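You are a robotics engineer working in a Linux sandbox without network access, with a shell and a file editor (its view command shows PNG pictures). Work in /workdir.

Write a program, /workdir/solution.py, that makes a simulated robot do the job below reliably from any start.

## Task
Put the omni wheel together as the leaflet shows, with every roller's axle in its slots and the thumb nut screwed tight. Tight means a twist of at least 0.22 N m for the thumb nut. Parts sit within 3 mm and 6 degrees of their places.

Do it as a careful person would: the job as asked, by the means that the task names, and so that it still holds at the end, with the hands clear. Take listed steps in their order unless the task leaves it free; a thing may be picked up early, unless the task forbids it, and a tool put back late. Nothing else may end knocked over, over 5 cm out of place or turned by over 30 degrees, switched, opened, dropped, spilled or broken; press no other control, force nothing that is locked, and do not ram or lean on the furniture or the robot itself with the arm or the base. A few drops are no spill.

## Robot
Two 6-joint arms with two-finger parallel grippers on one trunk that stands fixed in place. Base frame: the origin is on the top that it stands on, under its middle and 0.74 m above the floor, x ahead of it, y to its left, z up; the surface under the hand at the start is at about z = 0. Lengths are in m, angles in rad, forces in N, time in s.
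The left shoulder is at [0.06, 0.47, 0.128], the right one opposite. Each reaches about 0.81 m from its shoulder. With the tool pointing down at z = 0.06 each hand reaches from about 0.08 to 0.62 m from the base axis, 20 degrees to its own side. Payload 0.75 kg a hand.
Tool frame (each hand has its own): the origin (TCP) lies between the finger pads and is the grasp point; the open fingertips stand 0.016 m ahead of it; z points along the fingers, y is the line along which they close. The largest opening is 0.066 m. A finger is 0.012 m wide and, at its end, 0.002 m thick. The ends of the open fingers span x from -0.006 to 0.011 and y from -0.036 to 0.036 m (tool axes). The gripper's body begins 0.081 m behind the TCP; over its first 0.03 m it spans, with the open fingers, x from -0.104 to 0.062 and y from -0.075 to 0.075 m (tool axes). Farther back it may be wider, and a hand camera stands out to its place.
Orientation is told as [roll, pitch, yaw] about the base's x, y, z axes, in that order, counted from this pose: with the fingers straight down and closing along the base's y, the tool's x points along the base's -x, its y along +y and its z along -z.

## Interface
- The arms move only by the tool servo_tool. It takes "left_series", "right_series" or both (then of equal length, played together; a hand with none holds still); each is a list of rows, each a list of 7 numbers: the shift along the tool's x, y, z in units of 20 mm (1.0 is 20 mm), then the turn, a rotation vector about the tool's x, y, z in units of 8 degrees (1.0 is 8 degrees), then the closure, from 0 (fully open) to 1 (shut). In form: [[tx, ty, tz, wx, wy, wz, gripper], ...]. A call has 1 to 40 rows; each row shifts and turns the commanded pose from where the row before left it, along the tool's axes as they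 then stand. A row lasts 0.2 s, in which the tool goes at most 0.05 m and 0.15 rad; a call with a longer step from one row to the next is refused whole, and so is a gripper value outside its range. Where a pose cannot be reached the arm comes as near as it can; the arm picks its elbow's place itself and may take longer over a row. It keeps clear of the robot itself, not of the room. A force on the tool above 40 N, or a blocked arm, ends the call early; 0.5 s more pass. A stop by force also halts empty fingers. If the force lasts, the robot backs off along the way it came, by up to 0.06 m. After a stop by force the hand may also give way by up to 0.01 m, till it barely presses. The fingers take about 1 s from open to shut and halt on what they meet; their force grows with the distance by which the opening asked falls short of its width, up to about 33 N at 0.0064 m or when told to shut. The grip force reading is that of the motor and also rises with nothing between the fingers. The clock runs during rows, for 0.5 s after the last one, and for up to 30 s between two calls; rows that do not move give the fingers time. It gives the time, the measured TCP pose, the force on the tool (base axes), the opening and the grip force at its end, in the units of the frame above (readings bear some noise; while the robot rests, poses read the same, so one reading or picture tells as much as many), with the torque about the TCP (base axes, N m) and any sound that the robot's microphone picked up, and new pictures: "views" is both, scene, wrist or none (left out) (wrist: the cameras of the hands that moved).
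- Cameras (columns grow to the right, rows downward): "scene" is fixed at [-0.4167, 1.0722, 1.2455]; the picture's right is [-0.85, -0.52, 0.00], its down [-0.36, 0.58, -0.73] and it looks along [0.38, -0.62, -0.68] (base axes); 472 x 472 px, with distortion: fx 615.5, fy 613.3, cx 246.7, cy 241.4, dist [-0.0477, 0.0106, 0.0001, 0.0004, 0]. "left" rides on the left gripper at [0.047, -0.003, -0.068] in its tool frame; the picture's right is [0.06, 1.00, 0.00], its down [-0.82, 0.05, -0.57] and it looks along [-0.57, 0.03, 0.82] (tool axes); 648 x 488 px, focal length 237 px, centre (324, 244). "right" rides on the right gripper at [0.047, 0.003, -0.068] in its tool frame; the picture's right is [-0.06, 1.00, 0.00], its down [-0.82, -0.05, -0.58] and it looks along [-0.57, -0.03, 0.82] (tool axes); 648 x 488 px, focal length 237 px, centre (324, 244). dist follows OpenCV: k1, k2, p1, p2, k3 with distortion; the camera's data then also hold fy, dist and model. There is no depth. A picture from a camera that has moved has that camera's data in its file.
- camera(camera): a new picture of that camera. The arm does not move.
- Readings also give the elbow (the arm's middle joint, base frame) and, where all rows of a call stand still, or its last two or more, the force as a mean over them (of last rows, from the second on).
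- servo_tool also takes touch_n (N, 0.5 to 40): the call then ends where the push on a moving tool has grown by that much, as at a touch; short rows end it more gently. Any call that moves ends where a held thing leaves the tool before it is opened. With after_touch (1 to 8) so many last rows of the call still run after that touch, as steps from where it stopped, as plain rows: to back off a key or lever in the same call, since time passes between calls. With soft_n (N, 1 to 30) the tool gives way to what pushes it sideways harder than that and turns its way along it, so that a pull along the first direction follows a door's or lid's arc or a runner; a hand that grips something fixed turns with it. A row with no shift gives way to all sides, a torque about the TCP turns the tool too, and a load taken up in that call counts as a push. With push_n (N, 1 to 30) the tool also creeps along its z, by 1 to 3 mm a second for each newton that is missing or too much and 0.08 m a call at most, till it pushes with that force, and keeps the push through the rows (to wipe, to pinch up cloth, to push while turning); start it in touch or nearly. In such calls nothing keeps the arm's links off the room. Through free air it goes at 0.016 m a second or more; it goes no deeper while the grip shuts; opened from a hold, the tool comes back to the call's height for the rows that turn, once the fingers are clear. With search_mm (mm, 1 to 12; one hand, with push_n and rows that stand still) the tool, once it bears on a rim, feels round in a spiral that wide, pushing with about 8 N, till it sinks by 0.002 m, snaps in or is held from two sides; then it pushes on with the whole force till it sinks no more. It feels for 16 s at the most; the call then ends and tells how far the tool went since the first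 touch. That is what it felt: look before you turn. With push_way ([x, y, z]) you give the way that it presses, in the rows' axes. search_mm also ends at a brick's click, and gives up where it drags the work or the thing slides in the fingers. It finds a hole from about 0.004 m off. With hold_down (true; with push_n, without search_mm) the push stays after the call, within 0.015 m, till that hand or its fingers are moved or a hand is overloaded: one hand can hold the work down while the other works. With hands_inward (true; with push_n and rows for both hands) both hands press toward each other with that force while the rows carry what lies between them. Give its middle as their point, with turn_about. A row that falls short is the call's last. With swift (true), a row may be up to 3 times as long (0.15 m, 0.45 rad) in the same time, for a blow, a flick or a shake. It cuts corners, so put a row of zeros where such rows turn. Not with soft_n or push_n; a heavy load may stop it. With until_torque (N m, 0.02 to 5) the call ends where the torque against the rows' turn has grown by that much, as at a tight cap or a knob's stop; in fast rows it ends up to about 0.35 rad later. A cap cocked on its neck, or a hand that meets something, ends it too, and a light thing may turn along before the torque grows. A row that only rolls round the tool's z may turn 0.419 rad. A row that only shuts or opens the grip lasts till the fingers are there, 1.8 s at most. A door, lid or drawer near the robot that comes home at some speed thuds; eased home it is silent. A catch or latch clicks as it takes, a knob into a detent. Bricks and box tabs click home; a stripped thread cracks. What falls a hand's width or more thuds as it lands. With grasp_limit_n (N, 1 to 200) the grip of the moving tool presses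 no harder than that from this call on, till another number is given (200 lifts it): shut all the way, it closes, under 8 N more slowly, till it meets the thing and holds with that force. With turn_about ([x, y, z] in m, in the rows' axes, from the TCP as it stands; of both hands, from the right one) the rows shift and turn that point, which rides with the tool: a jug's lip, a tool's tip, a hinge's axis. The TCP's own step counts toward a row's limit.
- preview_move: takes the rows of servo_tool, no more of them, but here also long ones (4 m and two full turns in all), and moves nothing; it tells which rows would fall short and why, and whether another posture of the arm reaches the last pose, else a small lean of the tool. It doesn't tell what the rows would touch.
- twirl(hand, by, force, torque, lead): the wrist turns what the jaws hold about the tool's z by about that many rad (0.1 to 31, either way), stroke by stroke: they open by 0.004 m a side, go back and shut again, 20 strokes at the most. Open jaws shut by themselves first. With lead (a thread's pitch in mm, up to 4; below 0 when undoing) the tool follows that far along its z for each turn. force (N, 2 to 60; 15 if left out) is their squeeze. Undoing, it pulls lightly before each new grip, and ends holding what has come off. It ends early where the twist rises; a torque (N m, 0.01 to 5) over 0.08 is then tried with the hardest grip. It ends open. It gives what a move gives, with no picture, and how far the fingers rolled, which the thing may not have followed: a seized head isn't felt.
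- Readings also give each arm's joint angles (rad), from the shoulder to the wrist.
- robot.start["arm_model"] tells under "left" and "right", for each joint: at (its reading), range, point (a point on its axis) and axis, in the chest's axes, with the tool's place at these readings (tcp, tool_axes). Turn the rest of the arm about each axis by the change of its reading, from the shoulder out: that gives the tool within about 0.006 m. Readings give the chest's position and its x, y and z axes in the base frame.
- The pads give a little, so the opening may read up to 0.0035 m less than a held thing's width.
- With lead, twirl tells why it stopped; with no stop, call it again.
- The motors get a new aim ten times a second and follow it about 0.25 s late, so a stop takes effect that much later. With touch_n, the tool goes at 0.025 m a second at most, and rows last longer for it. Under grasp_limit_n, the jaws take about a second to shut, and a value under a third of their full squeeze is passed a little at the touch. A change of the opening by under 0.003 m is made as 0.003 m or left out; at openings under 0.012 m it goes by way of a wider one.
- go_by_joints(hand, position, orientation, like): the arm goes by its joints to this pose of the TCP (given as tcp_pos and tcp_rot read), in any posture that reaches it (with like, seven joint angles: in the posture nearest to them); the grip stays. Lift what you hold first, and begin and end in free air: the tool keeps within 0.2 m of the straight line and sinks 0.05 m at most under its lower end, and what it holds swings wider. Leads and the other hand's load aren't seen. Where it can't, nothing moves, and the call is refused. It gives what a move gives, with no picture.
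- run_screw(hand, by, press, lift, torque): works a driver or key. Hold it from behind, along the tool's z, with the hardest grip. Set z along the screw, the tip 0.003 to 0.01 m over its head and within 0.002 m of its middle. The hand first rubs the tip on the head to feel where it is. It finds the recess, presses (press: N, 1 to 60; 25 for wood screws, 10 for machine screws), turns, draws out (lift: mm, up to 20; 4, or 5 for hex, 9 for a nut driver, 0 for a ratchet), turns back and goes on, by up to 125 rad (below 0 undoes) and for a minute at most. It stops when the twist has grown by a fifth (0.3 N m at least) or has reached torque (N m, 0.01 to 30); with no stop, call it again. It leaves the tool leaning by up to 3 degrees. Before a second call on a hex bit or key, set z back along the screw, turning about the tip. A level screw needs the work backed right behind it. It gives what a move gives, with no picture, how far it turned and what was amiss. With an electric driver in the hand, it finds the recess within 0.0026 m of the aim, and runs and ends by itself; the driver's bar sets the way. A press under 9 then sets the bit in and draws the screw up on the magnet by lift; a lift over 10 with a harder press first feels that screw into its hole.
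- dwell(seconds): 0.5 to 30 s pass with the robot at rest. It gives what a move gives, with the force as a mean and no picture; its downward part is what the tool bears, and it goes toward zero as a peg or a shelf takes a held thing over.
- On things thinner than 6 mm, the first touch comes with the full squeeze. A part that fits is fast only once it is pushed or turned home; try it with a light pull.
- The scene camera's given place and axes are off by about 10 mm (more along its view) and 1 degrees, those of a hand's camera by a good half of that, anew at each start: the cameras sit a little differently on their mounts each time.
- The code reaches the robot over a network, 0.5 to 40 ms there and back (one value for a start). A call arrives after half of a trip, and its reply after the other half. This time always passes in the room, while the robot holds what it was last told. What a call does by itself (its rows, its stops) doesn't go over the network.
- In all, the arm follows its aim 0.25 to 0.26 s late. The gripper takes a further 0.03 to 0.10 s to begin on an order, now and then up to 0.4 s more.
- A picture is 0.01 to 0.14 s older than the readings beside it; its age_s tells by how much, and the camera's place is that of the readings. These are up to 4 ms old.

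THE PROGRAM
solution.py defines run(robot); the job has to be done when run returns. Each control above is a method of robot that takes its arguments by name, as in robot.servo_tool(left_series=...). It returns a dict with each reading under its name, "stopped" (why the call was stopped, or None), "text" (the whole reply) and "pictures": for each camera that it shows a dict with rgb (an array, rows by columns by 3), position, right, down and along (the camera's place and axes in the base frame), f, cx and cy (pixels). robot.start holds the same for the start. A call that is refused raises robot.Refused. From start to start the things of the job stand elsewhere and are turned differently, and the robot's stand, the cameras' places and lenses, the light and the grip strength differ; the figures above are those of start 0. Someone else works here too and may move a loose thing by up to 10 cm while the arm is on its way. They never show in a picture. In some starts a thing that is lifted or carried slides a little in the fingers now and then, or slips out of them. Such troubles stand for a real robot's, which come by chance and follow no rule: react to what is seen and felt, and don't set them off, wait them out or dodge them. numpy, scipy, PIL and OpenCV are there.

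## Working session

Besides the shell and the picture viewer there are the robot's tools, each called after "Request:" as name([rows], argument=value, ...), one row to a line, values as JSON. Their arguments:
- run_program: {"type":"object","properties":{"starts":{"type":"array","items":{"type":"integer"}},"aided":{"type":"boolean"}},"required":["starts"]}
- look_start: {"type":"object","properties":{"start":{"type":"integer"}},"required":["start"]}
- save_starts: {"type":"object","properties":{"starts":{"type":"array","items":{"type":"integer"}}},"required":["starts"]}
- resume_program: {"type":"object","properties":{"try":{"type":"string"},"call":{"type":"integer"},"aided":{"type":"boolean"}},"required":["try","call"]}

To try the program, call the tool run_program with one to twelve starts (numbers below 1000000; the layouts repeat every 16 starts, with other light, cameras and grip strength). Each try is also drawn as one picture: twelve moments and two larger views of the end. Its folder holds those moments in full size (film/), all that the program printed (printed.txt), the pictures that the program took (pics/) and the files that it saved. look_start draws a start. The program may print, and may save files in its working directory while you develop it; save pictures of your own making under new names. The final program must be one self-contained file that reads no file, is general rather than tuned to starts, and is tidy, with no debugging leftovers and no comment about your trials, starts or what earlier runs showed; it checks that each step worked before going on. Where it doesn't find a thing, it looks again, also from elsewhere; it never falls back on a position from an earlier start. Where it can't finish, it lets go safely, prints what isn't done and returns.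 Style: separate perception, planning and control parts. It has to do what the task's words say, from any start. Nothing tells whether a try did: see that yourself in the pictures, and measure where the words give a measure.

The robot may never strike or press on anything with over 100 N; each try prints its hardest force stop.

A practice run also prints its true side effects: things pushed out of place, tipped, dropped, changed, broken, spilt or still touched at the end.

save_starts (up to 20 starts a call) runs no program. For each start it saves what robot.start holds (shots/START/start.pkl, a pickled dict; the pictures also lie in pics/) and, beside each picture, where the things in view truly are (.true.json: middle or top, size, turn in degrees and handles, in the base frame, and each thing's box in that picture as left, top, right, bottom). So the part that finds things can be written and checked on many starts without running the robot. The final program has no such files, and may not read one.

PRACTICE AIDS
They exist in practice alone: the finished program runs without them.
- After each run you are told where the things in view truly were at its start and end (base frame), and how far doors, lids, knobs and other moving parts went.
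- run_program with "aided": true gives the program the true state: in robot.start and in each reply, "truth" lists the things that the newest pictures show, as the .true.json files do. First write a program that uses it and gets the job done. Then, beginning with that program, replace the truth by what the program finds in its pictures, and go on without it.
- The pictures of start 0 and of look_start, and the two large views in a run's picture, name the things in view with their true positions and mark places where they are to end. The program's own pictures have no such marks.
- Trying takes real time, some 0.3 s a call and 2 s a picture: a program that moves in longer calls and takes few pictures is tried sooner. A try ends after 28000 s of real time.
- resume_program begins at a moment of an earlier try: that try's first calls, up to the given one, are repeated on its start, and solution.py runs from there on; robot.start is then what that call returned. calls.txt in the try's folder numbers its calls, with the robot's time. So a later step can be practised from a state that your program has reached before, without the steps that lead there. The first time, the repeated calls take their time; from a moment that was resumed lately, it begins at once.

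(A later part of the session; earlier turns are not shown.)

```bash
cd /workdir; cat src/g_task.py
```

```text
class Hand:
    """An arm with its camera and what it holds, driven in terms of the fingers' true pose."""

    def __init__(self, robot, side):
        self.side, self.arm = side, Arm(robot, side)
        self.eye = Eye(self.arm, robot.start["pictures"][side])
        self.load = None
        self.parked = False
        self.arm.anchor()

    @property
    def tool(self):
        return self.eye.tool(self.arm.joints)

    @property
    def held(self):
        return self.tool @ self.load.pose

    def look(self, past_load=False):
        picture = self.arm.picture()
        blocked = [carry(self.load.pose, OUTLINES[self.load.name])] if past_load and self.load else []
        return View(picture, self.arm.joints, self.arm.opening, self.eye, blocked)

    def follow(self, path, speed):
        if path is None:
            raise Setback(f"the {self.side} arm has no way there")
        self.parked = False
        stop = self.arm.follow(path, speed)
        if stop:
            raise Setback(f"the {self.side} arm was stopped: {stop}")

    def settle(self, tool, axes, tolerances, tries=8):
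        """Brings the fingers to a pose, within a tolerance along each of the given axes."""
        gauge = (axes[:3, :3].T @ tool[:3, :3]) / np.array(tolerances, float)[:, None]
        return self.arm.settle(self.eye.joints(tool), gauge, tries)

    def holds(self, name):
        return WIDTHS[name][0] - 5 < self.arm.opening < WIDTHS[name][1] + 1.5


# ======================================================================================
# The job
# ======================================================================================

LAST_GAP = 1.0                     # this much of the nut's way is left for when the wheel is steadied
LIGHT_PUSH, STEADYING_FORCE = 3.0, 12.0      # N
ENOUGH_TWIST, AIMED_TWIST = 0.26, 0.31       # N m; the task asks for 0.22
HOVER, ENTERED = 20.0, 9.5         # above its place, a plate is still clear of rollers and boss, or already on them
SAFE_LEVEL = 120.0                 # a hand up here, with a roller in it, clears all that stands on the table
MOST_STEPS, MOST_SETBACKS, MOST_PER_GRIP = 100, 16, 2
REST = (280, 440, 280, 6, 0)       # x, y, z, pitch and yaw (degrees) of the left hand; the right one mirrors it
LOOKOUTS = (((320, 150, 245, 30, 50), (260, 225, 245, 30, 15), (260, 235, 260, 20, -40), REST),
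            ((380, 205, 255, -20, 0), (185, 335, 230, 30, 50), (345, 270, 230, 35, 95), REST))


def lookout(side, x, y, z, pitch, yaw):
    sign = 1 if side == "left" else -1
    return shift(x, sign * y, z) @ turn(2, sign * yaw * DEG) @ turn(1, pitch * DEG) @ TOOL_DOWN


class Assembly:
    def __init__(self, robot):
        self.robot = robot
        self.hands = {side: Hand(robot, side) for side in SIDES}
        self.eyes = {side: hand.eye for side, hand in self.hands.items()}
        self.world = World(list(self.eyes.values()))
        self.setbacks = 0
        self.surveyed = False
        self.attempt = None         # the side and tool pose of the step in progress

    @property
    def planner(self):
        return Planner(self.world, self.eyes)

    # ---- moving

    def route_to(self, hand, tool):
        if not hand.load:
            hand.arm.anchor()
        if self.world.leaflet is None:
            path = np.linspace(hand.arm.joints, hand.eye.joints(tool), 12)
        else:
            path = self.planner.route(hand.side, hand.arm.joints, tool, hand.arm.opening, hand.load)
        hand.follow(path, 160.0)

    def park(self, hand):
        if not hand.parked:
            self.route_to(hand, lookout(hand.side, *REST))
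            hand.parked = True

    def other(self, hand):
        return next(other for other in self.hands.values() if other is not hand)

    def travel(self, hand, tool):
        self.park(self.other(hand))
        self.route_to(hand, tool)

    def slide(self, hand, *tools, speed=50.0):
        hand.follow(self.planner.line(hand.side, [hand.tool, *tools]), speed)

    # ---- looking

    def look_round(self, lookouts):
        views = []
        for hand in sorted(self.hands.values(), key=lambda hand: abs(hand.tool[1, 3])):
            if not hand.load:
                hand.arm.grip(FULL_OPENING)
            own = []
            for place in lookouts:
                self.route_to(hand, lookout(hand.side, *place))
                own.append(hand.look(past_load=True))
            hand.parked = True
            if self.world.leaflet is None:
                hand.eye.mount = find_mount(own)
                hand.eye.table_tint = find_table_tint(own)
            views += own
        return views

    def look_closely(self, point):
        side, tools = self.planner.viewpoints(point)
        hand, views = self.hands[side], []
        for tool in () if hand.load else tools:
            self.travel(hand, tool)
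            views.append(hand.look())
        return views

    def search_for_fallen(self, views, name):
        for guess in self.world.likely_places(views, name):
            if name not in self.world.fallen:
                closer = self.look_closely(nut_middle(guess)) if name == "nut" else []
                self.world.locate_fallen(views + closer, name, guess)

    def survey(self):
        """Looks for everything, and again from elsewhere if something is missing."""
        world, views = self.world, []
        in_hand = [hand.load.name for hand in self.hands.values() if hand.load]
        for lookouts in LOOKOUTS:
            views += self.look_round(lookouts)
            missing = world.survey(views, in_hand)
            note("survey", missing, world.doubted)
            if not missing:
                break
        for name in ON_HUB:
            if name in missing and name not in world.stack[1:]:
                self.search_for_fallen(views, name)
        note("fallen parts", world.fallen)
        self.surveyed = True

    def sight(self, hand, name, pose):
        """Where a picture shows a part that should have this pose on the table."""
        world, view = self.world, hand.look()
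        if name in world.fallen:
            believed = world.pose(name)
            seen, _ = world.sight_fallen(view, name, tumbled(believed, 12, 6, (0, -6, 6)))
        elif name == "roller":
            believed = site_of(pose)
            seen = world.sight_roller(view, believed, world.wheel_parts(world.wheel))
        elif name == "nut":
            believed = pose
            seen = world.sight_nut(view, pose, least=0.55)
        else:
            star = world.top if name == "hub" else name
            believed = world.pose(star)
            seen = world.sight_star(view, star, stray=12.0)
        if seen is None:
            raise Setback(f"the {name} is not where it was")
        if name == "nut" and slant(inverse(believed) @ seen) > 90 * DEG:
            world.take(name, believed)
            world.lay(name, seen)
            raise Correction("the nut lies the other way up")
        return seen @ inverse(believed) @ pose

    def check_load(self, hand, view):
        pose = self.world.sight_load(view, hand.load) if hand.holds(hand.load.name) else None
        if pose is None:
            raise Setback(f"the {hand.load.name} is not properly in the hand")
        note("slid", twist_between(inverse(hand.load.pose), inverse(pose)))
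        hand.load.pose = pose

    def sight_wheel(self, hand, view, stray=8.0):
        pose = self.world.sight_star(view, self.world.top, hand.load, stray)
        if pose is None:
            raise Setback("the wheel is not where it was")
        return pose

    # ---- taking and leaving

    def approach(self, way):
        """Brings the open fingers over a part. Returns the hand and the part's pose as seen from there."""
        hand, name = self.hands[way.side], way.name
        self.attempt = way.side, way.source @ way.grip
        in_pocket = name == "roller" and apart(way.source, self.world.wheel) < RIM
        hand.arm.closure = 1 - (WIDTHS[name][1] + NARROW if in_pocket else self.planner.opening(name)) / FULL_OPENING
        self.travel(hand, way.source @ way.grip @ shift(z=-32))
        return hand, self.sight(hand, name, way.source)

    def pick(self, way):
        (hand, source), name = self.approach(way), way.name
        goal = hand.eye.coaxial(source @ way.grip) if name == "nut" else source @ way.grip
        self.slide(hand, goal @ shift(z=-16), goal, speed=35.0)
        hand.settle(goal, goal, (1.0, 0.8, 1.0), tries=7)
        note("pick", name, twist_between(goal, hand.tool))
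        if np.abs(twist_between(goal, hand.tool)[3:]).max() > 3:
            raise Setback(f"the fingers do not get down to the {name}")
        hand.arm.grip(0.0)
        if not hand.holds(name):
            raise Setback(f"the fingers have missed the {name}")
        held = inverse(hand.tool) @ source
        hand.load = Load(name, shift(y=-held[1, 3]) @ held if name == "roller" else held)
        self.world.take(name, source)
        lift = STUD_TOP + 12 - source[2, 3] if name in self.world.fallen else min(HEADROOM[name], 40)
        self.slide(hand, shift(z=max(lift, 20)) @ hand.tool)
        return hand

    def release(self, hand, back=30.0):
        """Opens the fingers a little and draws them back."""
        name = hand.load.name
        hand.arm.ease()
        hand.arm.grip(WIDTHS[name][1] + NARROW)
        hand.load = None
        self.slide(hand, hand.tool @ shift(z=-back), speed=40.0)

    def put_down(self, hand, pose):
        name = hand.load.name
        self.attempt = hand.side, pose @ inverse(hand.load.pose)
        self.travel(hand, shift(z=25) @ pose @ inverse(hand.load.pose))
        if name != "hub" and (seen := self.world.sight_load(hand.look(), hand.load)) is not None:
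            hand.load.pose = seen
        goal = pose @ inverse(hand.load.pose)
        self.slide(hand, shift(z=-1) @ goal, speed=30.0)
        hand.settle(shift(z=-1) @ goal, np.eye(4), (5, 5, 1.5), tries=3)
        lying = shift(*(hand.held[:2, 3] - pose[:2, 3])) @ pose
        self.release(hand)
        self.world.lay(name, lying)
        self.sight(hand, name, lying)

    def rescue(self, name):
        """Moves a fallen part on its way to stand upright on the table, unless it has slid into its place."""
        way = self.planner.rescue(name)
        if way.cost >= HOPELESS:
            raise Setback(f"no arm can take up the fallen {name}")
        hand, pose = self.approach(way)
        note("rescue", name, way.side, way.cost, pose[:3, 3], slant(pose) / DEG)
        if self.world.is_in_place(name, pose):
            self.world.add(name, pose)
            self.sight_wheel(hand, hand.look())
        else:
            self.put_down(self.pick(way), way.target)
            self.surveyed = name in self.world.fallen

    # ---- rollers

    def check_pocket(self, hand, pocket):
        """Finds out from close by whether a pocket's roller is seated, lies loose on the wheel, or is not there."""
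        world, top, view = self.world, self.world.top, hand.look()
        star = self.sight_wheel(hand, view)
        site, cover = star @ seat(top, pocket), world.wheel_parts(world.hub_under(star), but=(top, pocket))
        seen = world.sight_roller(view, site, cover, stray=8.0, swings=(0, -6, 6, -15, 15))
        miss = None if seen is None else inverse(site) @ seen
        note("seated", None if seen is None else twist_between(site, seen))
        world.doubted.discard(pocket)
        if miss is None or miss[2, 3] > 1.2 or abs(miss[1, 3]) > 2.5 or np.abs(miss[1:3, 0]).max() > 5 * DEG:
            world.filled[top].discard(pocket)
            if seen is not None:
                world.rollers.append(seen)
            elif len(world.rollers) < world.empty_pockets():
                raise Setback("a roller is not in its pocket")

    def inspect(self, pocket):
        site = self.world.pose(self.world.top) @ seat(self.world.top, pocket)
        ends = self.planner.ends("roller", site, True)
        side = min(SIDES, key=lambda side: ends[side][1].min())
        poses, cost, _ = ends[side]
        grip, manner = np.unravel_index(cost.argmin(), cost.shape)
        self.attempt = side, poses[manner] @ GRIPS["roller"][0][grip]
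        self.travel(self.hands[side], self.attempt[1] @ shift(z=-45))
        self.check_pocket(self.hands[side], pocket)

    def seat_roller(self, hand, pocket, target):
        """Dips the roller's one end into the pocket, moves that end up to the wall, then lowers the other."""
        world, top = self.world, self.world.top
        site = world.pose(top) @ seat(top, pocket)
        manner = inverse(site) @ target

        def tool(along, up, dip):
            dipped = shift(sense * along, 0, up) @ turn(1, -sense * dip * DEG)
            return site @ dipped @ manner @ inverse(hand.load.pose)

        def offset():
            return (inverse(site) @ hand.held)[:3, 3]

        dips = site @ shift(z=27) @ turn(1, np.array([-8, 8]) * DEG) @ manner @ inverse(hand.load.pose)
        sense = (1, -1)[self.planner.awkwardness(hand.side, dips).argmin()]
        way_up = self.planner.rise(hand.side, hand.eye.joints(tool(0, 27, 8)), SAFE_LEVEL)
        if way_up is not None:
            self.travel(hand, hand.eye.tool(way_up[-1]))
            site = self.sight_wheel(hand, hand.look(), stray=12.0) @ seat(top, pocket)
        self.travel(hand, tool(0, 27, 8))
        for _ in range(4):
            view = hand.look()
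            self.check_load(hand, view)
            site = self.sight_wheel(hand, view) @ seat(top, pocket)
            world.touched(top)
            self.slide(hand, tool(0, 21, 8), tool(0, 13, 8), speed=20.0)
            note("A0", offset())
            hand.settle(tool(0, 13, 8), site, (0.8, 0.6, 0.7))
            watch(self, hand, "A", site, pocket)
            self.slide(hand, tool(-2.0, 13, 8), speed=10.0)
            note("B0", offset())
            hand.settle(tool(-2.0, 13, 8), site, (0.7, 0.7, 1.0), tries=4)
            watch(self, hand, "B", site, pocket)
            self.slide(hand, tool(-1.5, 9, 6.5), tool(-0.6, 5, 2), tool(-0.3, -0.5, 0), speed=12.0)
            note("D0", offset())
            hand.settle(tool(-0.3, -0.5, 0), site, (3, 3, 1.5), tries=3)
            watch(self, hand, "D", site, pocket)
            if offset()[2] < 2.5:
                break
            self.slide(hand, tool(0, 25, 8), speed=25.0)
        else:
            raise Setback("a roller does not go into its pocket")
        world.filled[top].add(pocket)
        world.doubted.add(pocket)
        self.release(hand, back=40.0)
        self.check_pocket(hand, pocket)

    # ---- plates

    def mount_plate(self, hand, target):
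        """Threads a plate over the stud and the post, and lowers it over the rollers."""
        world, name = self.world, hand.load.name
        manner = inverse(world.wheel) @ target
        clear = STUD_TOP + 12 - target[2, 3]

        def tool(up, spin=0.0):
            return shift(z=up) @ world.wheel @ manner @ turn(2, spin * DEG) @ inverse(hand.load.pose)
< truncated lines 338-366 >
...0.5), speed=10.0)
                    hand.settle(tool(-0.5), target, (3, 3, 1.5), tries=5)
                    break
            self.check_load(hand, hand.look())
        note("plate end", offset())
        for spin in (1.5, -1.5, 3, -3):
            if not 2.5 < offset()[5] < 14:
                break
            self.slide(hand, tool(offset()[5] - 4, spin), speed=3.0)
            self.slide(hand, tool(-0.5, spin), speed=10.0)
            note("wiggle", spin, offset())
        if offset()[5] > 2.5:
            self.slide(hand, shift(z=clear - offset()[5]) @ hand.tool, speed=20.0)
            world.touched(world.top)
            if hand.load.setbacks:
                world.doubted |= world.filled[world.top]
            raise Setback(f"the {name} plate does not go down")
        world.add(name, world.wheel @ ON_HUB[name])
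        self.release(hand, back=50.0)
        self.sight_wheel(hand, hand.look())

    # ---- the nut

    def sight_nut_over_stud(self, hand):
        """The hub's pose as seen past the nut in the hand, which has to sit true for turning."""
        view = hand.look()
        self.check_load(hand, view)
        held = hand.eye.coaxial(np.eye(4)) @ hand.load.pose
        note("nut in hand", hand.load.pose[:3, 3], slant(hand.held) / DEG)
        if slant(TOOL_DOWN @ held) > 6 * DEG or np.linalg.norm(held[:2, 3]) > 2.5:
            hand.load.setbacks = MOST_PER_GRIP
            raise Setback("the nut sits askew in the fingers")
        return self.world.hub_under(self.sight_wheel(hand, view))

    def start_nut(self, hand, target):
        """Sets the nut on the stud, aiming a little aside if it stays on the tip, and gives it its first stroke."""
        world, tip = self.world, STUD_TOP - POST_TOP
        manner = inverse(world.wheel) @ target
        manner = manner @ turn(2, hand.eye.joints(target @ inverse(hand.load.pose))[5] + STROKE / 2)

        def tool(up, aside=(0, 0)):
            return shift(*aside, up) @ wheel @ manner @ inverse(hand.load.pose)

        def below(up):
            return hand.held[2, 3] < (wheel @ manner)[2, 3] + up and apart(hand.held, wheel) < 6

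        wheel = world.wheel
        self.travel(hand, tool(tip + 8))
        for aside in [(0, 0), *polygon(0.8, 3)]:
            wheel = self.sight_nut_over_stud(hand)
            world.touched(world.top)
            self.slide(hand, tool(tip + 2, aside), speed=10.0)
            hand.settle(tool(tip + 2, aside), wheel, (0.5, 0.5, 1))
            note("over", (inverse(wheel @ manner) @ hand.held)[:3, 3])
            for _ in range(3):
                if not below(tip - 1.3):
                    hand.settle(tool(tip - 2.5, aside), wheel, (0.4, 0.4, 0.8), tries=1)
                    note("down", (inverse(wheel @ manner) @ hand.held)[:3, 3])
            if below(tip - 1.3):
                hand.arm.roll(STROKE, 0.2, push_n=LIGHT_PUSH)
                note("stroke", (inverse(wheel @ manner) @ hand.held)[:3, 3], *brief(hand.arm.reply, hand.side))
                hand.arm.anchor()
                break
            self.slide(hand, tool(tip + 8), speed=15.0)
        if not below(THREAD_START + 3):
            raise Setback("the nut does not take the thread")
        self.leave_nut(hand)
        hand.load = None
        world.add("nut", target)

    def leave_nut(self, hand):
        hand.arm.anchor()
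        hand.arm.grip(OPENINGS["nut"])
        self.world.touched(self.world.top)

    def sight_started_nut(self, hand):
        """The pose of the nut on the stud, and its gap from the black plate."""
        world, view = self.world, hand.look()
        wheel = world.hub_under(self.sight_wheel(hand, view))
        seen = world.sight_started_nut(view, wheel)
        if seen is None:
            world.stack.remove("nut")
            raise Setback("the nut is not on the stud")
        note("gap", seen[2, 3], heading(seen[:, 0]) / DEG, heading(wheel[:, 0]) / DEG, tr(hand.arm.reply))
        return wheel @ ON_HUB["nut"] @ shift(z=seen[2, 3]) @ turn(2, heading(seen[:, 0])), seen[2, 3]

    def grasp_nut(self, hand, nut, roll):
        """Grips the nut on the stud by its flats, with about the given wrist roll."""
        tools = like_poses("nut", nut, True)[0] @ GRIPS["nut"][0][0]
        tool = hand.eye.coaxial(tools[np.abs(hand.eye.joints(tools)[:, 5] - roll).argmin()])
        if hand.tool[2, 3] > tool[2, 3] + 12:
            self.travel(hand, shift(z=10) @ tool)
        hand.arm.roll(hand.eye.joints(tool)[5] - hand.arm.joints[5])
        self.slide(hand, tool, speed=20.0)
        hand.settle(tool, tool, (0.6, 0.9, 0.9), tries=5)
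        note("at nut", twist_between(tool, hand.tool))
        hand.arm.ease()
        hand.arm.grip(0.0)
        if not hand.holds("nut"):
            raise Setback("the fingers have missed the nut")

    def run_nut_down(self, hand):
        """Turns the nut in long strokes until it is about to meet the black plate. Returns its pose."""
        for _ in range(14):
            nut, gap = self.sight_started_nut(hand)
            if gap < LAST_GAP + 0.25:
                return nut
            angle = min(STROKE, (gap - LAST_GAP) / PITCH * 2 * np.pi)
            self.grasp_nut(hand, nut, -angle / 2)
            hand.arm.roll(angle, 0.3 if gap > 2.5 else 0.15, push_n=LIGHT_PUSH, until_torque=0.12)
            note("stroke", *brief(hand.arm.reply, hand.side))
            self.leave_nut(hand)
        raise Setback("the nut does not run down")

    def steady_wheel(self, hand, tool):
        """Presses the shut fingers on the black plate."""
        world = self.world
        manner = inverse(world.wheel) @ tool
        hand.arm.closure = 1.0
        self.route_to(hand, brace_approach(tool))
        seen = world.sight_star(hand.look(), world.top, stray=12.0)
        if seen is not None and abs(heading((inverse(tool @ inverse(manner)) @ world.hub_under(seen))[:, 0])) < 8 * DEG:
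            tool = world.hub_under(seen) @ manner
        self.slide(hand, shift(z=8) @ tool, shift(z=2) @ tool, speed=20.0)
        note("brace at", (hand.tool @ shift(z=16) - tool @ shift(z=16))[:3, 3])
        hand.arm.press(STEADYING_FORCE, -hand.tool[2, :3])
        note("braced", (hand.tool @ shift(z=16) - tool @ shift(z=16))[:3, 3], *brief(hand.arm.reply, hand.side))

    def twist_nut(self, hand, friction):
        """One short stroke in steps. Returns the greatest twist, as the mean of two readings in a row."""
        turned, twist, most, width = 0.0, 0.0, 0.0, hand.arm.opening
        while turned < SHORT_STROKE - 2 * DEG and most < AIMED_TWIST:
            step = min((12 if turned and twist < 0.16 else 5) * DEG, SHORT_STROKE - turned)
            before, twist = twist, hand.arm.roll(step, 3 * DEG) - friction
            turned, most = turned + step, max(most, (before + twist) / 2)
            note("twist", turned / DEG, twist, hand.arm.opening, [t[2] for t in tr(hand.arm.reply)], brief(hand.arm.reply, hand.side)[-1])
            if twist < most - 0.12 or abs(hand.arm.opening - width) > 0.7:      # the pads ride up the corners
                break
        return most

    def tighten(self):
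        """Runs the nut down, then tightens it while the other hand keeps the wheel from turning."""
        world = self.world
        hand = next((hand for hand in self.hands.values() if apart(hand.tool, world.wheel) < 20), None)
        if hand is None:
            hand = self.hands[self.planner.turner()]
            hand.arm.closure = 1 - OPENINGS["nut"] / FULL_OPENING
            tools = like_poses("nut", world.wheel @ ON_HUB["nut"], True)[0] @ GRIPS["nut"][0][0]
            self.travel(hand, shift(z=30) @ tools[np.abs(hand.eye.joints(tools)[:, 5]).argmin()])
        nut, helper = self.run_nut_down(hand), self.other(hand)
        plan = self.planner.brace(helper.side, hand.side)
        if plan is None:
            raise Setback("no hand can steady the wheel")
        brace, roll = plan
        friction = np.mean([hand.arm.roll(step * DEG, 3 * DEG) for step in (-12, 6, 6, 6, -6)])
        note("friction", friction)
        self.grasp_nut(hand, nut, roll)
        try:
            self.steady_wheel(helper, brace)
            twist = 0.0
            for _ in range(9):
                self.leave_nut(hand)
                self.grasp_nut(hand, self.sight_started_nut(hand)[0], roll)
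                before, twist = twist, self.twist_nut(hand, friction)
                if twist >= AIMED_TWIST or min(before, twist) >= ENOUGH_TWIST:
                    break
        finally:
            self.leave_nut(hand)
            helper.arm.anchor()
            self.slide(helper, shift(z=10) @ helper.tool, brace_approach(helper.tool))
            self.park(helper)
        if twist < ENOUGH_TWIST or self.sight_started_nut(hand)[1] > 2.0:
            raise Setback("the nut does not get tight")
        world.tight = True

    # ---- the order of work

    def next_transfer(self, name):
        """The next transfer, and whether it takes its part onto the wheel."""
        planner, world = self.planner, self.world
        if name == "roller":
            busy = [hand.side for hand in self.hands.values() if not hand.parked]
            shares = [(pocket, way) for star, pocket, way in planner.roller_shares() if star == world.top]
            pocket, way = min(shares, key=lambda share: share[1].cost + (share[1].side not in busy))
            source, target = site_of(way.source), world.pose(world.top) @ seat(world.top, pocket)
        else:
            way, source, target = planner.fitting(name), world.pose(name), world.wheel @ ON_HUB[name]
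        relay = planner.relay(name, source, target, way.cost - RELAY) if way.cost > 2 else None
        if relay is None and way.cost < HOPELESS:
            return way, True
        way = relay or planner.better_stand(1.0)
        if way is None:
            raise Setback(f"no arm can bring the {name} to the wheel")
        return way, False

    def deliver(self, hand, planned):
        world, planner, name = self.world, self.planner, hand.load.name
        if name == "roller":
            places = {k: world.pose(world.top) @ seat(world.top, k) for k in set(range(5)) - world.filled[world.top]}
        else:
            places = {None: world.wheel @ ON_HUB[name]}
        ends = {key: planner.destination(hand.side, hand.arm.joints, hand.load, place, True)
                for key, place in places.items()}
        key = min(ends, key=lambda key: ends[key][1] + 3 * (apart(places[key], planned) > 20))
        target, cost = ends[key]
        self.attempt = hand.side, target @ inverse(hand.load.pose)
        if cost >= HOPELESS:
            self.set_aside(hand)
        elif name == "roller":
            self.seat_roller(hand, key, target)
        elif name == "nut":
            self.start_nut(hand, target)
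        else:
            self.mount_plate(hand, target)

    def set_aside(self, hand):
        planner, name = self.planner, hand.load.name
        ends = [planner.destination(hand.side, hand.arm.joints, hand.load, pose)
                for spot in planner.free_spots(name) for pose in rests(name, spot)]
        self.put_down(hand, min(ends, key=lambda end: end[1] + 4 * slant(end[0]))[0])

    def advance(self):
        """Does the next step of the job."""
        world, name = self.world, self.world.due()
        for hand in self.hands.values():
            if hand.load:
                wanted = hand.load.name == name and hand.load.setbacks < MOST_PER_GRIP
                if wanted and world.knows(world.top) and not world.doubted:
                    return self.deliver(hand, hand.held)
                return self.set_aside(hand)
        if world.fallen:
            return self.rescue(max(world.fallen, key=lambda name: world.pose(name)[2, 3]))
        if not world.knows(world.top):
            raise Setback("the wheel is not to be seen")
        if world.doubted:
            return self.inspect(min(world.doubted))
        if name is None:
            return self.tighten()
        if not world.knows(name):
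            raise Setback(f"the next part ({name}) is not to be seen")
        way, onto_wheel = self.next_transfer(name)
        note("next", way.name, way.side, way.cost, onto_wheel)
        hand = self.pick(way)
        return self.deliver(hand, way.target) if onto_wheel else self.put_down(hand, way.target)

    def stand_hub_well(self):
        """Moves the bare hub if the arms work much better at another place."""
        world = self.world
        busy = world.fallen or any(hand.load for hand in self.hands.values())
        if world.knows("hub") and not world.filled["hub"] and not busy:
            if way := self.planner.better_stand(5.0):
                note("stand", way.side, way.cost, way.source[:2, 3], way.target[:2, 3])
                self.put_down(self.pick(way), way.target)

    def back_off(self):
        """Frees the hands from whatever they were doing."""
        for hand in self.hands.values():
            hand.arm.anchor()
            if hand.load and not hand.holds(hand.load.name):
                hand.load = None
            if hand.load:
                hand.load.setbacks += 1
            elif hand.arm.closure > 0.9:
                hand.arm.grip(min(hand.arm.opening + 10, FULL_OPENING))
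            if hand.tool[2, 3] < SAFE_LEVEL:
                path = self.planner.line(hand.side, [hand.tool, hand.tool @ shift(z=-30)])
                hand.follow(self.planner.rise(hand.side, hand.arm.joints, SAFE_LEVEL) if path is None else path, 50.0)

    def work(self):
        """Works until the wheel is done or too much has gone wrong; after each setback it looks round anew."""
        for _ in range(MOST_STEPS):
            if self.world.tight or self.setbacks > MOST_SETBACKS:
                return
            self.attempt = None
            try:
                if not self.surveyed:
                    self.back_off()
                    self.survey()
                    self.stand_hub_well()
                self.advance()
            except Setback as setback:
                note("SETBACK", setback)
                print(f"Setback: {setback}")
                self.setbacks, self.surveyed = self.setbacks + 1, isinstance(setback, Correction)
                self.world.shunned += [self.attempt] if self.attempt else []

    def withdraw(self):
        """Puts down what the hands hold and takes them out of the way."""
        steps = [self.back_off] + [partial(self.set_aside, hand) for hand in self.hands.values() if hand.load]
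        for step in steps + [partial(self.park, hand) for hand in self.hands.values()]:
            try:
                step()
            except Setback as setback:
                print(f"While withdrawing: {setback}")


def run(robot):
    job = Assembly(robot)
    try:
        job.work()
    finally:
        job.withdraw()
    left = job.world.left_to_do()
    print(f"Not done: {', '.join(left)}." if left else "The wheel is assembled and its nut is tight.")
```

```bash
cd /workdir; cat src/d_world.py
```

```text
# ======================================================================================
# Perception: what all the pictures add up to
# ======================================================================================

STARS = ("hub", "blue", "black")
MAST = ((0, 0, 50, 75), (-5, 0, 32, 900))                    # the robot's own, as pillars
ARM_FOOT = 100, 220                                          # radius and height of the pillar round a shoulder
FLAT = np.array([0.06, 0.06, 0.1, 10.0, 10.0, 10.0])        # spread of a star's fit around a rough guess
LOOSE = np.array([0.2, 0.2, 0.2, 12.0, 12.0, 12.0])         # the same for a part that has fallen


class Eye:
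    """A hand's camera, and the errors between the joint angles read and the hand's true pose."""

    SPREAD = np.r_[np.array([1.2, 1.2, 1.2, 2.5, 2.5, 2.5]) * DEG,      # joint offsets
                   np.array([0.27, 0.27, 0.01]) * DEG, 3.5, 2.5, 1.6,   # seat of the arm on the trunk
                   np.array([0.1, 0.1, 0.2]) * DEG, 0.4, 0.5, 1.2]      # seat of the fingers on the wrist

    def __init__(self, arm, picture):
        self.shoulder = arm.shoulder
        axes = Rotation.from_matrix(np.c_[picture["right"], picture["down"], picture["along"]]).as_matrix()
        self.mount = inverse(tool_pose(arm.shoulder, arm.joints)) @ pose_of(axes, 1000 * picture["position"])
        self.errors = np.r_[np.zeros(12), np.sign(arm.shoulder[1]) * 0.17 * DEG, 0, 0, 0.87, 0, 0]
        self.table_tint = np.zeros(2, np.float32)

    def base(self, errors):
        return shift(*self.shoulder) @ twisted(errors[6:12])

    def tool(self, joints, errors=None):
        """The fingers' true pose at these readings."""
        errors = self.errors if errors is None else errors
        return self.base(errors) @ tool_pose(np.zeros(3), joints + errors[:6]) @ twisted(errors[12:])

    def pose(self, joints, errors=None):
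        return self.tool(joints, errors) @ self.mount

    def joints(self, tool):
        """The readings at which the fingers truly have this pose."""
        wanted = inverse(self.base(self.errors)) @ tool @ inverse(twisted(self.errors[12:]))
        return joints_for(np.zeros(3), wanted) - self.errors[:6]

    def coaxial(self, tool):
        """The finger pose near the given one in which the wrist rolls about the given one's z axis."""
        return tool @ twisted(self.errors[12:] * [1, 1, 0, 1, 0, 0])


class Calibration:
    """A Kalman filter over both arms' errors and the places of the stars, which stand level."""

    FLOOR = np.array([0.06 * DEG] * 3 + [0.2] * 3) ** 2
    UNKNOWN = np.array([60.0, 60.0, 0.5]) ** 2

    def __init__(self, eyes):
        self.eyes, self.size = eyes, len(Eye.SPREAD)
        self.places = np.zeros((len(STARS), 3))
        self.covariance = np.diag(np.r_[np.tile(Eye.SPREAD ** 2, len(eyes)), np.tile(self.UNKNOWN, len(STARS))])

    def place_rows(self, name):
        return len(self.eyes) * self.size + 3 * STARS.index(name) + np.arange(3)

    def loosen(self, name, variance):
        rows = self.place_rows(name)
        self.covariance[rows, rows] += variance

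    def relax(self):
        """Lets the arms' errors drift a little."""
        rows = np.arange(len(self.eyes) * self.size)
        self.covariance[rows, rows] += np.tile(Eye.SPREAD / 15, len(self.eyes)) ** 2

    def restart(self, name, pose):
        self.places[STARS.index(name)] = *pose[:2, 3], heading(pose[:, 0])
        self.loosen(name, self.UNKNOWN)

    def pose(self, name, base):
        x, y, yaw = self.places[STARS.index(name)]
        return shift(x, y, base) @ turn(2, yaw)

    def update(self, view, name, base, found):
        """Takes in a star's fit. Returns False, changing nothing, if it disagrees with what is known."""
        used = np.r_[self.eyes.index(view.eye) * self.size + np.arange(self.size), self.place_rows(name)]
        before = np.r_[np.concatenate([eye.errors for eye in self.eyes]), self.places.ravel()]

        def miss(values):
            star = shift(*values[-3:-1], base) @ turn(2, values[-1])
            return twist_between(found.pose, inverse(view.eye.pose(view.joints, values[:-3])) @ star)

        noise = np.linalg.inv(found.certainty + np.diag(1 / (10 * FLAT) ** 2)) + np.diag(self.FLOOR)
        state = before
        for _ in range(2):
            here = miss(state[used])
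            rows = np.zeros((6, len(before)))
            rows[:, used] = np.array([miss(state[used] + 1e-5 * step) - here for step in np.eye(len(used))]).T / 1e-5
            surprise = rows @ (state - before) - here
            inverse_spread = np.linalg.inv(rows @ self.covariance @ rows.T + noise)
            gain = self.covariance @ rows.T @ inverse_spread
            state = before + gain @ surprise
        if surprise @ inverse_spread @ surprise > 30:
            return False
        self.covariance = self.covariance - gain @ rows @ self.covariance
        self.covariance = (self.covariance + self.covariance.T) / 2
        for k, eye in enumerate(self.eyes):
            eye.errors = state[k * self.size:(k + 1) * self.size]
        self.places = state[len(self.eyes) * self.size:].reshape(-1, 3)
        return True


@dataclass
class Load:
    """A part in a hand, with its pose in the tool's axes."""
    name: str
    pose: np.ndarray
    setbacks: int = 0


class World:
    """What is known of the table: the leaflet, the loose parts and the wheel as it grows."""

    def __init__(self, eyes):
        self.calibration = Calibration(eyes)
        self.leaflet = None
        self.nut = None
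        self.fallen = {}                    # poses of stars, or the nut, that are not upright on the table
        self.rollers = []                   # sites of the loose ones
        self.holder_seats = []              # sites where rollers have been seen
        self.placed = set()                 # stars whose place is known
        self.stack = ["hub"]                # what is on the wheel, from the bottom
        self.filled = {"hub": set(), "blue": set()}
        self.doubted = set()                # filled pockets of the top star that want a close look
        self.tight = False
        self.shunned = []                   # sides and tool poses with which something went wrong

    # ---- the wheel

    @property
    def top(self):
        return [name for name in self.stack if name in STARS][-1]

    def base(self, name):
        return ON_HUB[name][2, 3] if name in self.stack else 0.0

    def pose(self, name):
        return self.fallen.get(name, self.nut if name == "nut" else self.calibration.pose(name, self.base(name)))

    def knows(self, name):
        """Whether such a part is known to lie somewhere."""
        return {"nut": self.pose("nut") is not None, "roller": bool(self.rollers)}.get(name, name in self.placed)

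    def hub_under(self, top_pose):
        return top_pose @ inverse(ON_HUB[self.top])

    @property
    def wheel(self):
        """The hub's pose, if it is known."""
        return self.hub_under(self.pose(self.top)) if self.top in self.placed else None

    def wheel_parts(self, hub, but=None):
        """Shapes and poses of what is on a hub."""
        parts = [(SHAPES[name], hub @ ON_HUB[name]) for name in self.stack if name != but]
        return parts + [(SHAPES["roller"], hub @ ON_HUB[name] @ seat(name, pocket) @ LYING)
                        for name, pockets in self.filled.items() for pocket in pockets if (name, pocket) != but]

    def due(self):
        """The part that goes on next, or None."""
        if len(self.filled.get(self.top, range(5))) < 5:
            return "roller"
        return next((name for name in ON_HUB if name not in self.stack), None)

    def empty_pockets(self):
        return 10 - sum(map(len, self.filled.values()))

    def left_to_do(self):
        rollers = self.empty_pockets() + len(self.doubted)
        steps = [f"seat {rollers} roller(s)"] * (rollers > 0)
        steps += [f"mount the {name} plate" for name in STARS if name not in self.stack]
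        return steps + ["put on the nut"] * ("nut" not in self.stack) + ["tighten the nut"] * (not self.tight)

    def touched(self, name):
        self.calibration.loosen(name, np.array([3.0, 3.0, 4 * DEG]) ** 2)

    def add(self, name, pose):
        """Notes that a plate or the nut is on the wheel."""
        self.fallen.pop(name, None)
        self.doubted.clear()
        if name in STARS:
            self.placed.discard(self.top)
            self.calibration.restart(name, pose)
            self.placed.add(name)
        self.stack.append(name)

    def is_in_place(self, name, pose):
        """Whether a part that fell has slid onto the wheel just as if it had been put there."""
        height = pose[2, 3] - ON_HUB[name][2, 3]
        centred = self.wheel is None or apart(pose, self.wheel) < 5
        seated = slant(pose) < 4 * DEG and -3 < height < 3 + THREAD_START * (name == "nut")
        return name == self.due() and centred and seated

    def is_in_holder(self, pose):
        return any(apart(pose, site) < HOLDER_RADIUS for site in self.holder_seats)

    def take(self, name, pose):
        """Notes that a part has left the table."""
        if name == "roller":
            del self.rollers[np.argmin([apart(site, pose) for site in self.rollers])]
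        elif name == "nut":
            self.nut = None
        else:
            self.placed.discard(self.top if name == "hub" else name)

    def lay(self, name, pose):
        """Notes that a part has been put on the table."""
        self.fallen.pop(name, None)
        if name == "roller":
            self.rollers.append(site_of(pose))
        elif name == "nut" and (slant(pose) > 10 * DEG or pose[2, 3] > 10 or self.is_in_holder(pose)):
            self.fallen[name] = pose
        elif name == "nut":
            self.nut = pose
        else:
            name, pose = (self.top, pose @ ON_HUB[self.top]) if name == "hub" else (name, pose)
            self.calibration.restart(name, pose)
            self.placed.add(name)

    def pillars(self, wheel, holders=True):
        """Upright cylinders (x, y, radius, height) round everything but the leaflet, with the wheel as given."""
        rows = [*MAST] + [(*eye.shoulder[:2], *ARM_FOOT) for eye in self.calibration.eyes]
        rows += [(*site[:2, 3], 25, site[2, 3] + BARREL) for site in self.rollers]
        rows += [(*site[:2, 3], HOLDER_RADIUS, 24) for site in self.holder_seats if holders]
        rows += [(*self.pose(name)[:2, 3], RIM + 2, HEIGHT[name]) for name in self.placed - {self.top}]
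        rows += [(*pose[:2, 3], RIM + 20, STUD_TOP) for name, pose in self.fallen.items() if name in STARS]
        if (nut := self.pose("nut")) is not None:
            x, y, z = nut_middle(nut)
            rows.append((x, y, NUT_RADIUS, z + 5 + 13 * np.sin(slant(nut))))
        if wheel is not None:
            rows += [(*wheel[:2, 3], RIM + 2, 30 if self.top == "hub" else 60), (*wheel[:2, 3], POST_RADIUS, STUD_TOP)]
        return np.array(rows, float)

    # ---- parts that are about where they should be

    def sight_star(self, view, name, load=None, stray=8.0, least=0.58):
        """A star's pose as this picture shows it, if at least this share of its edges shows, or None."""
        shape, guess = SHAPES[name], inverse(view.pose) @ self.pose(name)
        in_hand = [(SHAPES[load.name], inverse(view.eye.mount) @ load.pose)] if load else []

        def cover(pose):
            return in_hand + (self.wheel_parts(self.hub_under(pose), but=name) if name in self.stack else [])

        swing = 35 if name == self.top and "nut" in self.stack else 10
        turned = guess @ turn(2, np.arange(-swing, swing + 1, 5) * DEG)
        start = view.search(shape, turned, view.shifts_around(guess, stray, stray), cover(guess))
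        found = view.firm_fit(shape, start, FLAT, cover(start))
        note("star", name, found)
        if found.support < least or found.count < 70:
            return None
        if not self.calibration.update(view, name, self.base(name), found):
            self.calibration.loosen(name, np.array([10.0, 10.0, 10 * DEG]) ** 2)
            note("moved", name)
            if not self.calibration.update(view, name, self.base(name), found):
                note("rejected", name)
                return None
        return view.pose @ found.pose

    def sight_roller(self, view, site, cover=(), stray=12.0, swings=(0, -8, 8, -16, 16)):
        """The site of a roller near the given one as this picture shows it, or None."""
        camera = inverse(view.pose)
        cover = [(shape, camera @ pose) for shape, pose in cover]
        turned = camera @ site @ turn(2, np.array(swings) * DEG) @ LYING
        start = view.search(SHAPES["roller"], turned, view.shifts_around(turned[0], stray, stray), cover)
        found = view.fit(SHAPES["roller"], start, [0.12, 0.12, 0.01, 8, 8, 8], cover)
        note("roller", "", found)
        if found.support < 0.6 or found.count < 25 or orange_share(view, found.pose, cover) < 0.6:
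            return None
        return site_of(view.pose @ found.pose)

    @staticmethod
    def sight_nut(view, pose, least):
        """The pose of the nut that lies flat near the given one, if at least this share of its edges shows, or None."""
        turned, spread = inverse(view.pose) @ pose @ turn(2, np.array([0, 10, 20]) * DEG), [0.03, 0.03, 0.2, 10, 10, 10]
        start = view.search(SHAPES["nut"], turned, view.shifts_around(turned[0], 12, 12))
        found = view.either_way_up(view.fit(SHAPES["nut"], start, spread), spread)
        note("nut", "", found)
        return view.pose @ found.pose if found.support > least and found.count > 35 else None

    def sight_started_nut(self, view, hub):
        """The pose of the nut on the stud, in the axes of its final place, or None."""
        place = inverse(view.pose) @ hub @ ON_HUB["nut"]
        turned = place @ turn(2, np.arange(0, 30, 6) * DEG)
        start = view.search(SHAPES["nut"], turned, np.outer(np.arange(-1, 14, 0.5), place[:3, 2]))
        found = view.fit(SHAPES["nut"], start, [0.01, 0.01, 0.2, 0.3, 0.3, 3])
        note("started nut", "", found)
        seen = inverse(place) @ found.pose
        return seen if found.support > 0.52 and found.count > 30 and seen[2, 3] > -NUT_COLLAR / 2 else None

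    @staticmethod
    def sight_fallen(view, name, guesses):
        """The pose of a fallen part that is about like one of the guesses, and how many edge points agree."""
        shape, turned = SHAPES[name], inverse(view.pose) @ guesses
        starts = (view.search(shape, turned, view.shifts_around(turned[0], stray, stray)) for stray in (4, 12))
        found = max((view.firm_fit(shape, start, LOOSE) for start in starts), key=lambda fit: fit.support)
        least, fewest = (0.54, 40) if name == "nut" else (0.66, 90)
        if name == "nut":
            found = view.either_way_up(found, LOOSE)
        note("fallen", name, found)
        if found.support < least or found.count < fewest:
            return None, 0
        return view.pose @ found.pose, found.count

    def sight_load(self, view, load):
        """The pose in the tool's axes of a part in the hand, which may have slid between the pads, or None."""
        shape, camera, pivot = SHAPES[load.name], inverse(view.eye.mount), shift(2, 0, 9)
        spread = [0.1, 0.1, 0.01 if load.name == "roller" else 0.1, 5, 5, 5]
        slides = np.array(list(product(np.arange(-6, 6.1, 1), [0], np.arange(-3, 9.1, 1)))) @ camera[:3, :3].T
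        spins = turn(2, np.array([0] if load.name == "roller" else [0, -3, 3, -7, 7]) * DEG)
        best = view.fit(shape, camera @ load.pose, spread)
        merit = best.support
        for swing in np.array([0, -5, 5, -11, 11, -18, 18]) * DEG:
            if merit > 0.78:
                break
            swung = camera @ pivot @ turn(1, swing) @ inverse(pivot) @ load.pose
            found = view.fit(shape, view.search(shape, swung @ spins, slides), spread)
            if found.support - 0.3 * abs(swing) > merit:
                best, merit = found, found.support - 0.3 * abs(swing)
        note("load", load.name, best)
        if best.support <= (0.46 if shape.orange else 0.55) or best.count < 20:
            return None
        return view.eye.mount @ best.pose

    # ---- parts that may be anywhere

    def masked_out(self, view, wheel=False):
        """1 where the picture shows the leaflet or, if asked, the wheel."""
        mask = view.outline_mask(carry(self.leaflet, [
            (x, y, z) for x, z in ((-6, 0), (LEAFLET_DEPTH / 2, LEAFLET_HEIGHT), (LEAFLET_DEPTH, 0))
            for y in (-LEAFLET_HALF - 6, LEAFLET_HALF + 6)]))
        if wheel and self.top in self.placed:
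            height = self.base(self.top) + HEIGHT[self.top]
            mask = np.maximum(mask, view.outline_mask(carry(self.wheel, prism(polygon(RIM + 4, 15), 0, height))))
        return mask

    def locate_star(self, views, name):
        shape, base, best = SHAPES[name], self.base(name), None
        best_support = 0.66 if name in self.stack[1:] else 0.74
        angles = np.arange(8) * STEP / 8 if name == "blue" else np.array([0, -6, 6]) * DEG
        for view in views:
            for _, guess in propose([view], [self.masked_out(view)], name, base)[:3]:
                turned = inverse(view.pose) @ guess @ turn(2, angles)
                start = view.search(shape, turned, view.shifts_around(turned[0], 12, 20))
                cover = self.wheel_parts(self.hub_under(start), but=name) if name in self.stack[1:] else []
                found = view.firm_fit(shape, start, FLAT, cover)
                pose = view.pose @ found.pose
                if found.support > best_support and found.count > 150 and not self.is_other(name, pose):
                    best, best_support = pose, found.support
        self.placed.discard(name)
        if best is not None:
            self.calibration.restart(name, best)
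            unused = views
            for least in (0.86, 0.66):      # the clearest pictures first, so that they can overrule the others
                unused = [view for view in unused if self.sight_star(view, name, stray=35.0, least=least) is None]
            if len(unused) < len(views):
                self.placed.add(name)

    def count_rollers(self, views, in_hand):
        """Casts doubt on those pockets of the wheel's top that do not look as they should."""
        def share(view, pocket):
            camera = inverse(view.pose)
            cover = [(SHAPES["hub"], camera @ self.wheel)]
            return orange_share(view, camera @ self.pose(self.top) @ seat(self.top, pocket) @ LYING, cover)

        steep = sorted(views, key=lambda view: apart(view.pose, self.wheel))[:4]
        orange = {k for k in range(5) if max(share(view, k) for view in steep) > 0.7}
        numberings = [{(pocket + k) % 5 for pocket in self.filled[self.top]} for k in range(5)]
        filled = max(numberings, key=lambda pockets: len(pockets & orange))
        if len(self.rollers) + in_hand.count("roller") >= self.empty_pockets():
            orange &= filled
        self.doubted = orange | filled if self.doubted else orange ^ filled
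        self.filled[self.top] = orange | filled

    def likely_places(self, views, name):
        """Rough poses, best first, of a star or of the nut that may lie tilted or on something."""
        ignored, places = [self.masked_out(view) for view in views], []
        if name == "nut":
            spot = brass_spot(views, ignored)
            return [] if spot is None else [shift(*spot) @ shift(z=-NUT_MIDDLE)]
        guesses = [item for base in range(0, 81, 16) for item in propose(views, ignored, name, base, least=0.2)]
        for _, guess in sorted(guesses, key=lambda item: -item[0]):
            if not self.is_other(name, guess) and all(apart(guess, other) > 30 for other in places):
                places.append(guess)
        return places[:3]

    def locate_fallen(self, views, name, guess):
        """Looks for a part that lies any way round at a rough pose; two pictures must agree on it."""
        middle, most = carry(guess, [[0, 0, 10]])[0], 0
        near = sorted((view for view in views if sample(view.clear, view.pixels_of(middle[None])) > 0.5),
                      key=lambda view: np.linalg.norm(view.pose[:3, 3] - middle))[:6]
        if name == "nut":
            guesses = tumbled(guess, 90, 12, (0, 15))
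            overlap = sum((brass_overlap(view, guesses) for view in near[:3]), np.zeros(len(guesses)))
            guesses = guesses[np.argsort(-overlap)[:120]]
        else:
            guesses = tumbled(guess, 30, 10, range(0, 72, 9) if name == "blue" else (0, -7, 7))
        for view in near:
            pose, count = self.sight_fallen(view, name, guesses)
            if pose is None or self.is_other(name, pose):
                continue
            if name != "nut" or np.linalg.norm(nut_middle(pose) - middle) < 20:
                counts = [self.sight_fallen(other, name, pose[None])[1] for other in near]
                if np.count_nonzero(counts) > 1 and count + sum(counts) > most:
                    self.fallen[name], most = pose, count + sum(counts)

    def is_other(self, name, pose):
        """Whether what looks like a grey star at this pose is the other grey star."""
        twin = {"hub": "black", "black": "hub"}.get(name)
        return twin in self.placed and apart(pose, self.pose(twin)) < 15

    def locate_nut(self, views):
        self.nut, best, nearest = None, None, np.inf
        for view in views:
            for _, guess in propose([view], [self.masked_out(view, wheel=True)], "nut", 0.0)[:3]:
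                pose = self.sight_nut(view, guess, least=0.68)
                if pose is None or any(apart(pose, self.pose(name)) < RIM for name in self.placed):
                    continue
                lie, middle = np.eye(4) if pose[2, 2] > 0 else NUT_UPSIDE_DOWN, nut_middle(pose)
                height, distance = nut_middle(lie)[2], np.linalg.norm(middle - view.pose[:3, 3])
                if abs(middle[2] - height) < 0.05 * distance and distance < nearest:
                    place = view.point_at(view.pixels_of(middle[None])[0], height)
                    best, nearest = shift(*place[:2]) @ turn(2, heading(pose[:, 0])) @ lie, distance
        if best is not None:
            self.lay("nut", best)

    def locate_rollers(self, views):
        spots = [(view, view.point_at(pixel, HOLDER_SEAT))
                 for view in views for pixel in orange_spots(view, self.masked_out(view, wheel=True))]
        self.rollers = []
        for view, point in sorted(spots, key=lambda spot: np.linalg.norm(spot[1] - spot[0].pose[:3, 3])):
            if all(apart(shift(*point), site) > 24 for site in self.rollers):
                site = self.sight_roller(view, shift(*point), stray=4.0, swings=np.arange(0, 180, 15))
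                if site is not None:
                    middle = view.point_at(view.pixels_of(site[None, :3, 3])[0], HOLDER_SEAT)
                    self.rollers.append(shift(*middle) @ turn(2, heading(site[:, 0])))
        self.holder_seats += [site for site in self.rollers if all(apart(site, old) > 20 for old in self.holder_seats)]

    def survey(self, views, in_hand=()):
        """Finds all that is loose or on top of the wheel. Returns the names of what it misses."""
        if self.leaflet is None:
            self.leaflet = find_leaflet(views)
        self.calibration.relax()
        self.fallen = {}
        for name in STARS:
            if (name == self.top or name not in self.stack) and name not in in_hand:
                self.locate_star(views, name)
        self.leaflet = find_leaflet(views)
        self.locate_rollers(views)
        if self.top in self.placed and self.top in self.filled:
            self.count_rollers(views, in_hand)
        if "nut" not in in_hand:
            self.locate_nut(views)
        if self.knows("nut") and "nut" in self.stack:
            self.stack.remove("nut")
        wanted = [self.top] + [name for name in ON_HUB if name not in self.stack]
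        wanted += ["roller"] * self.empty_pockets()
        for name in (*self.placed, *in_hand, *["nut"] * self.knows("nut"), *["roller"] * len(self.rollers)):
            if name in wanted:
                wanted.remove(name)
        return wanted
```

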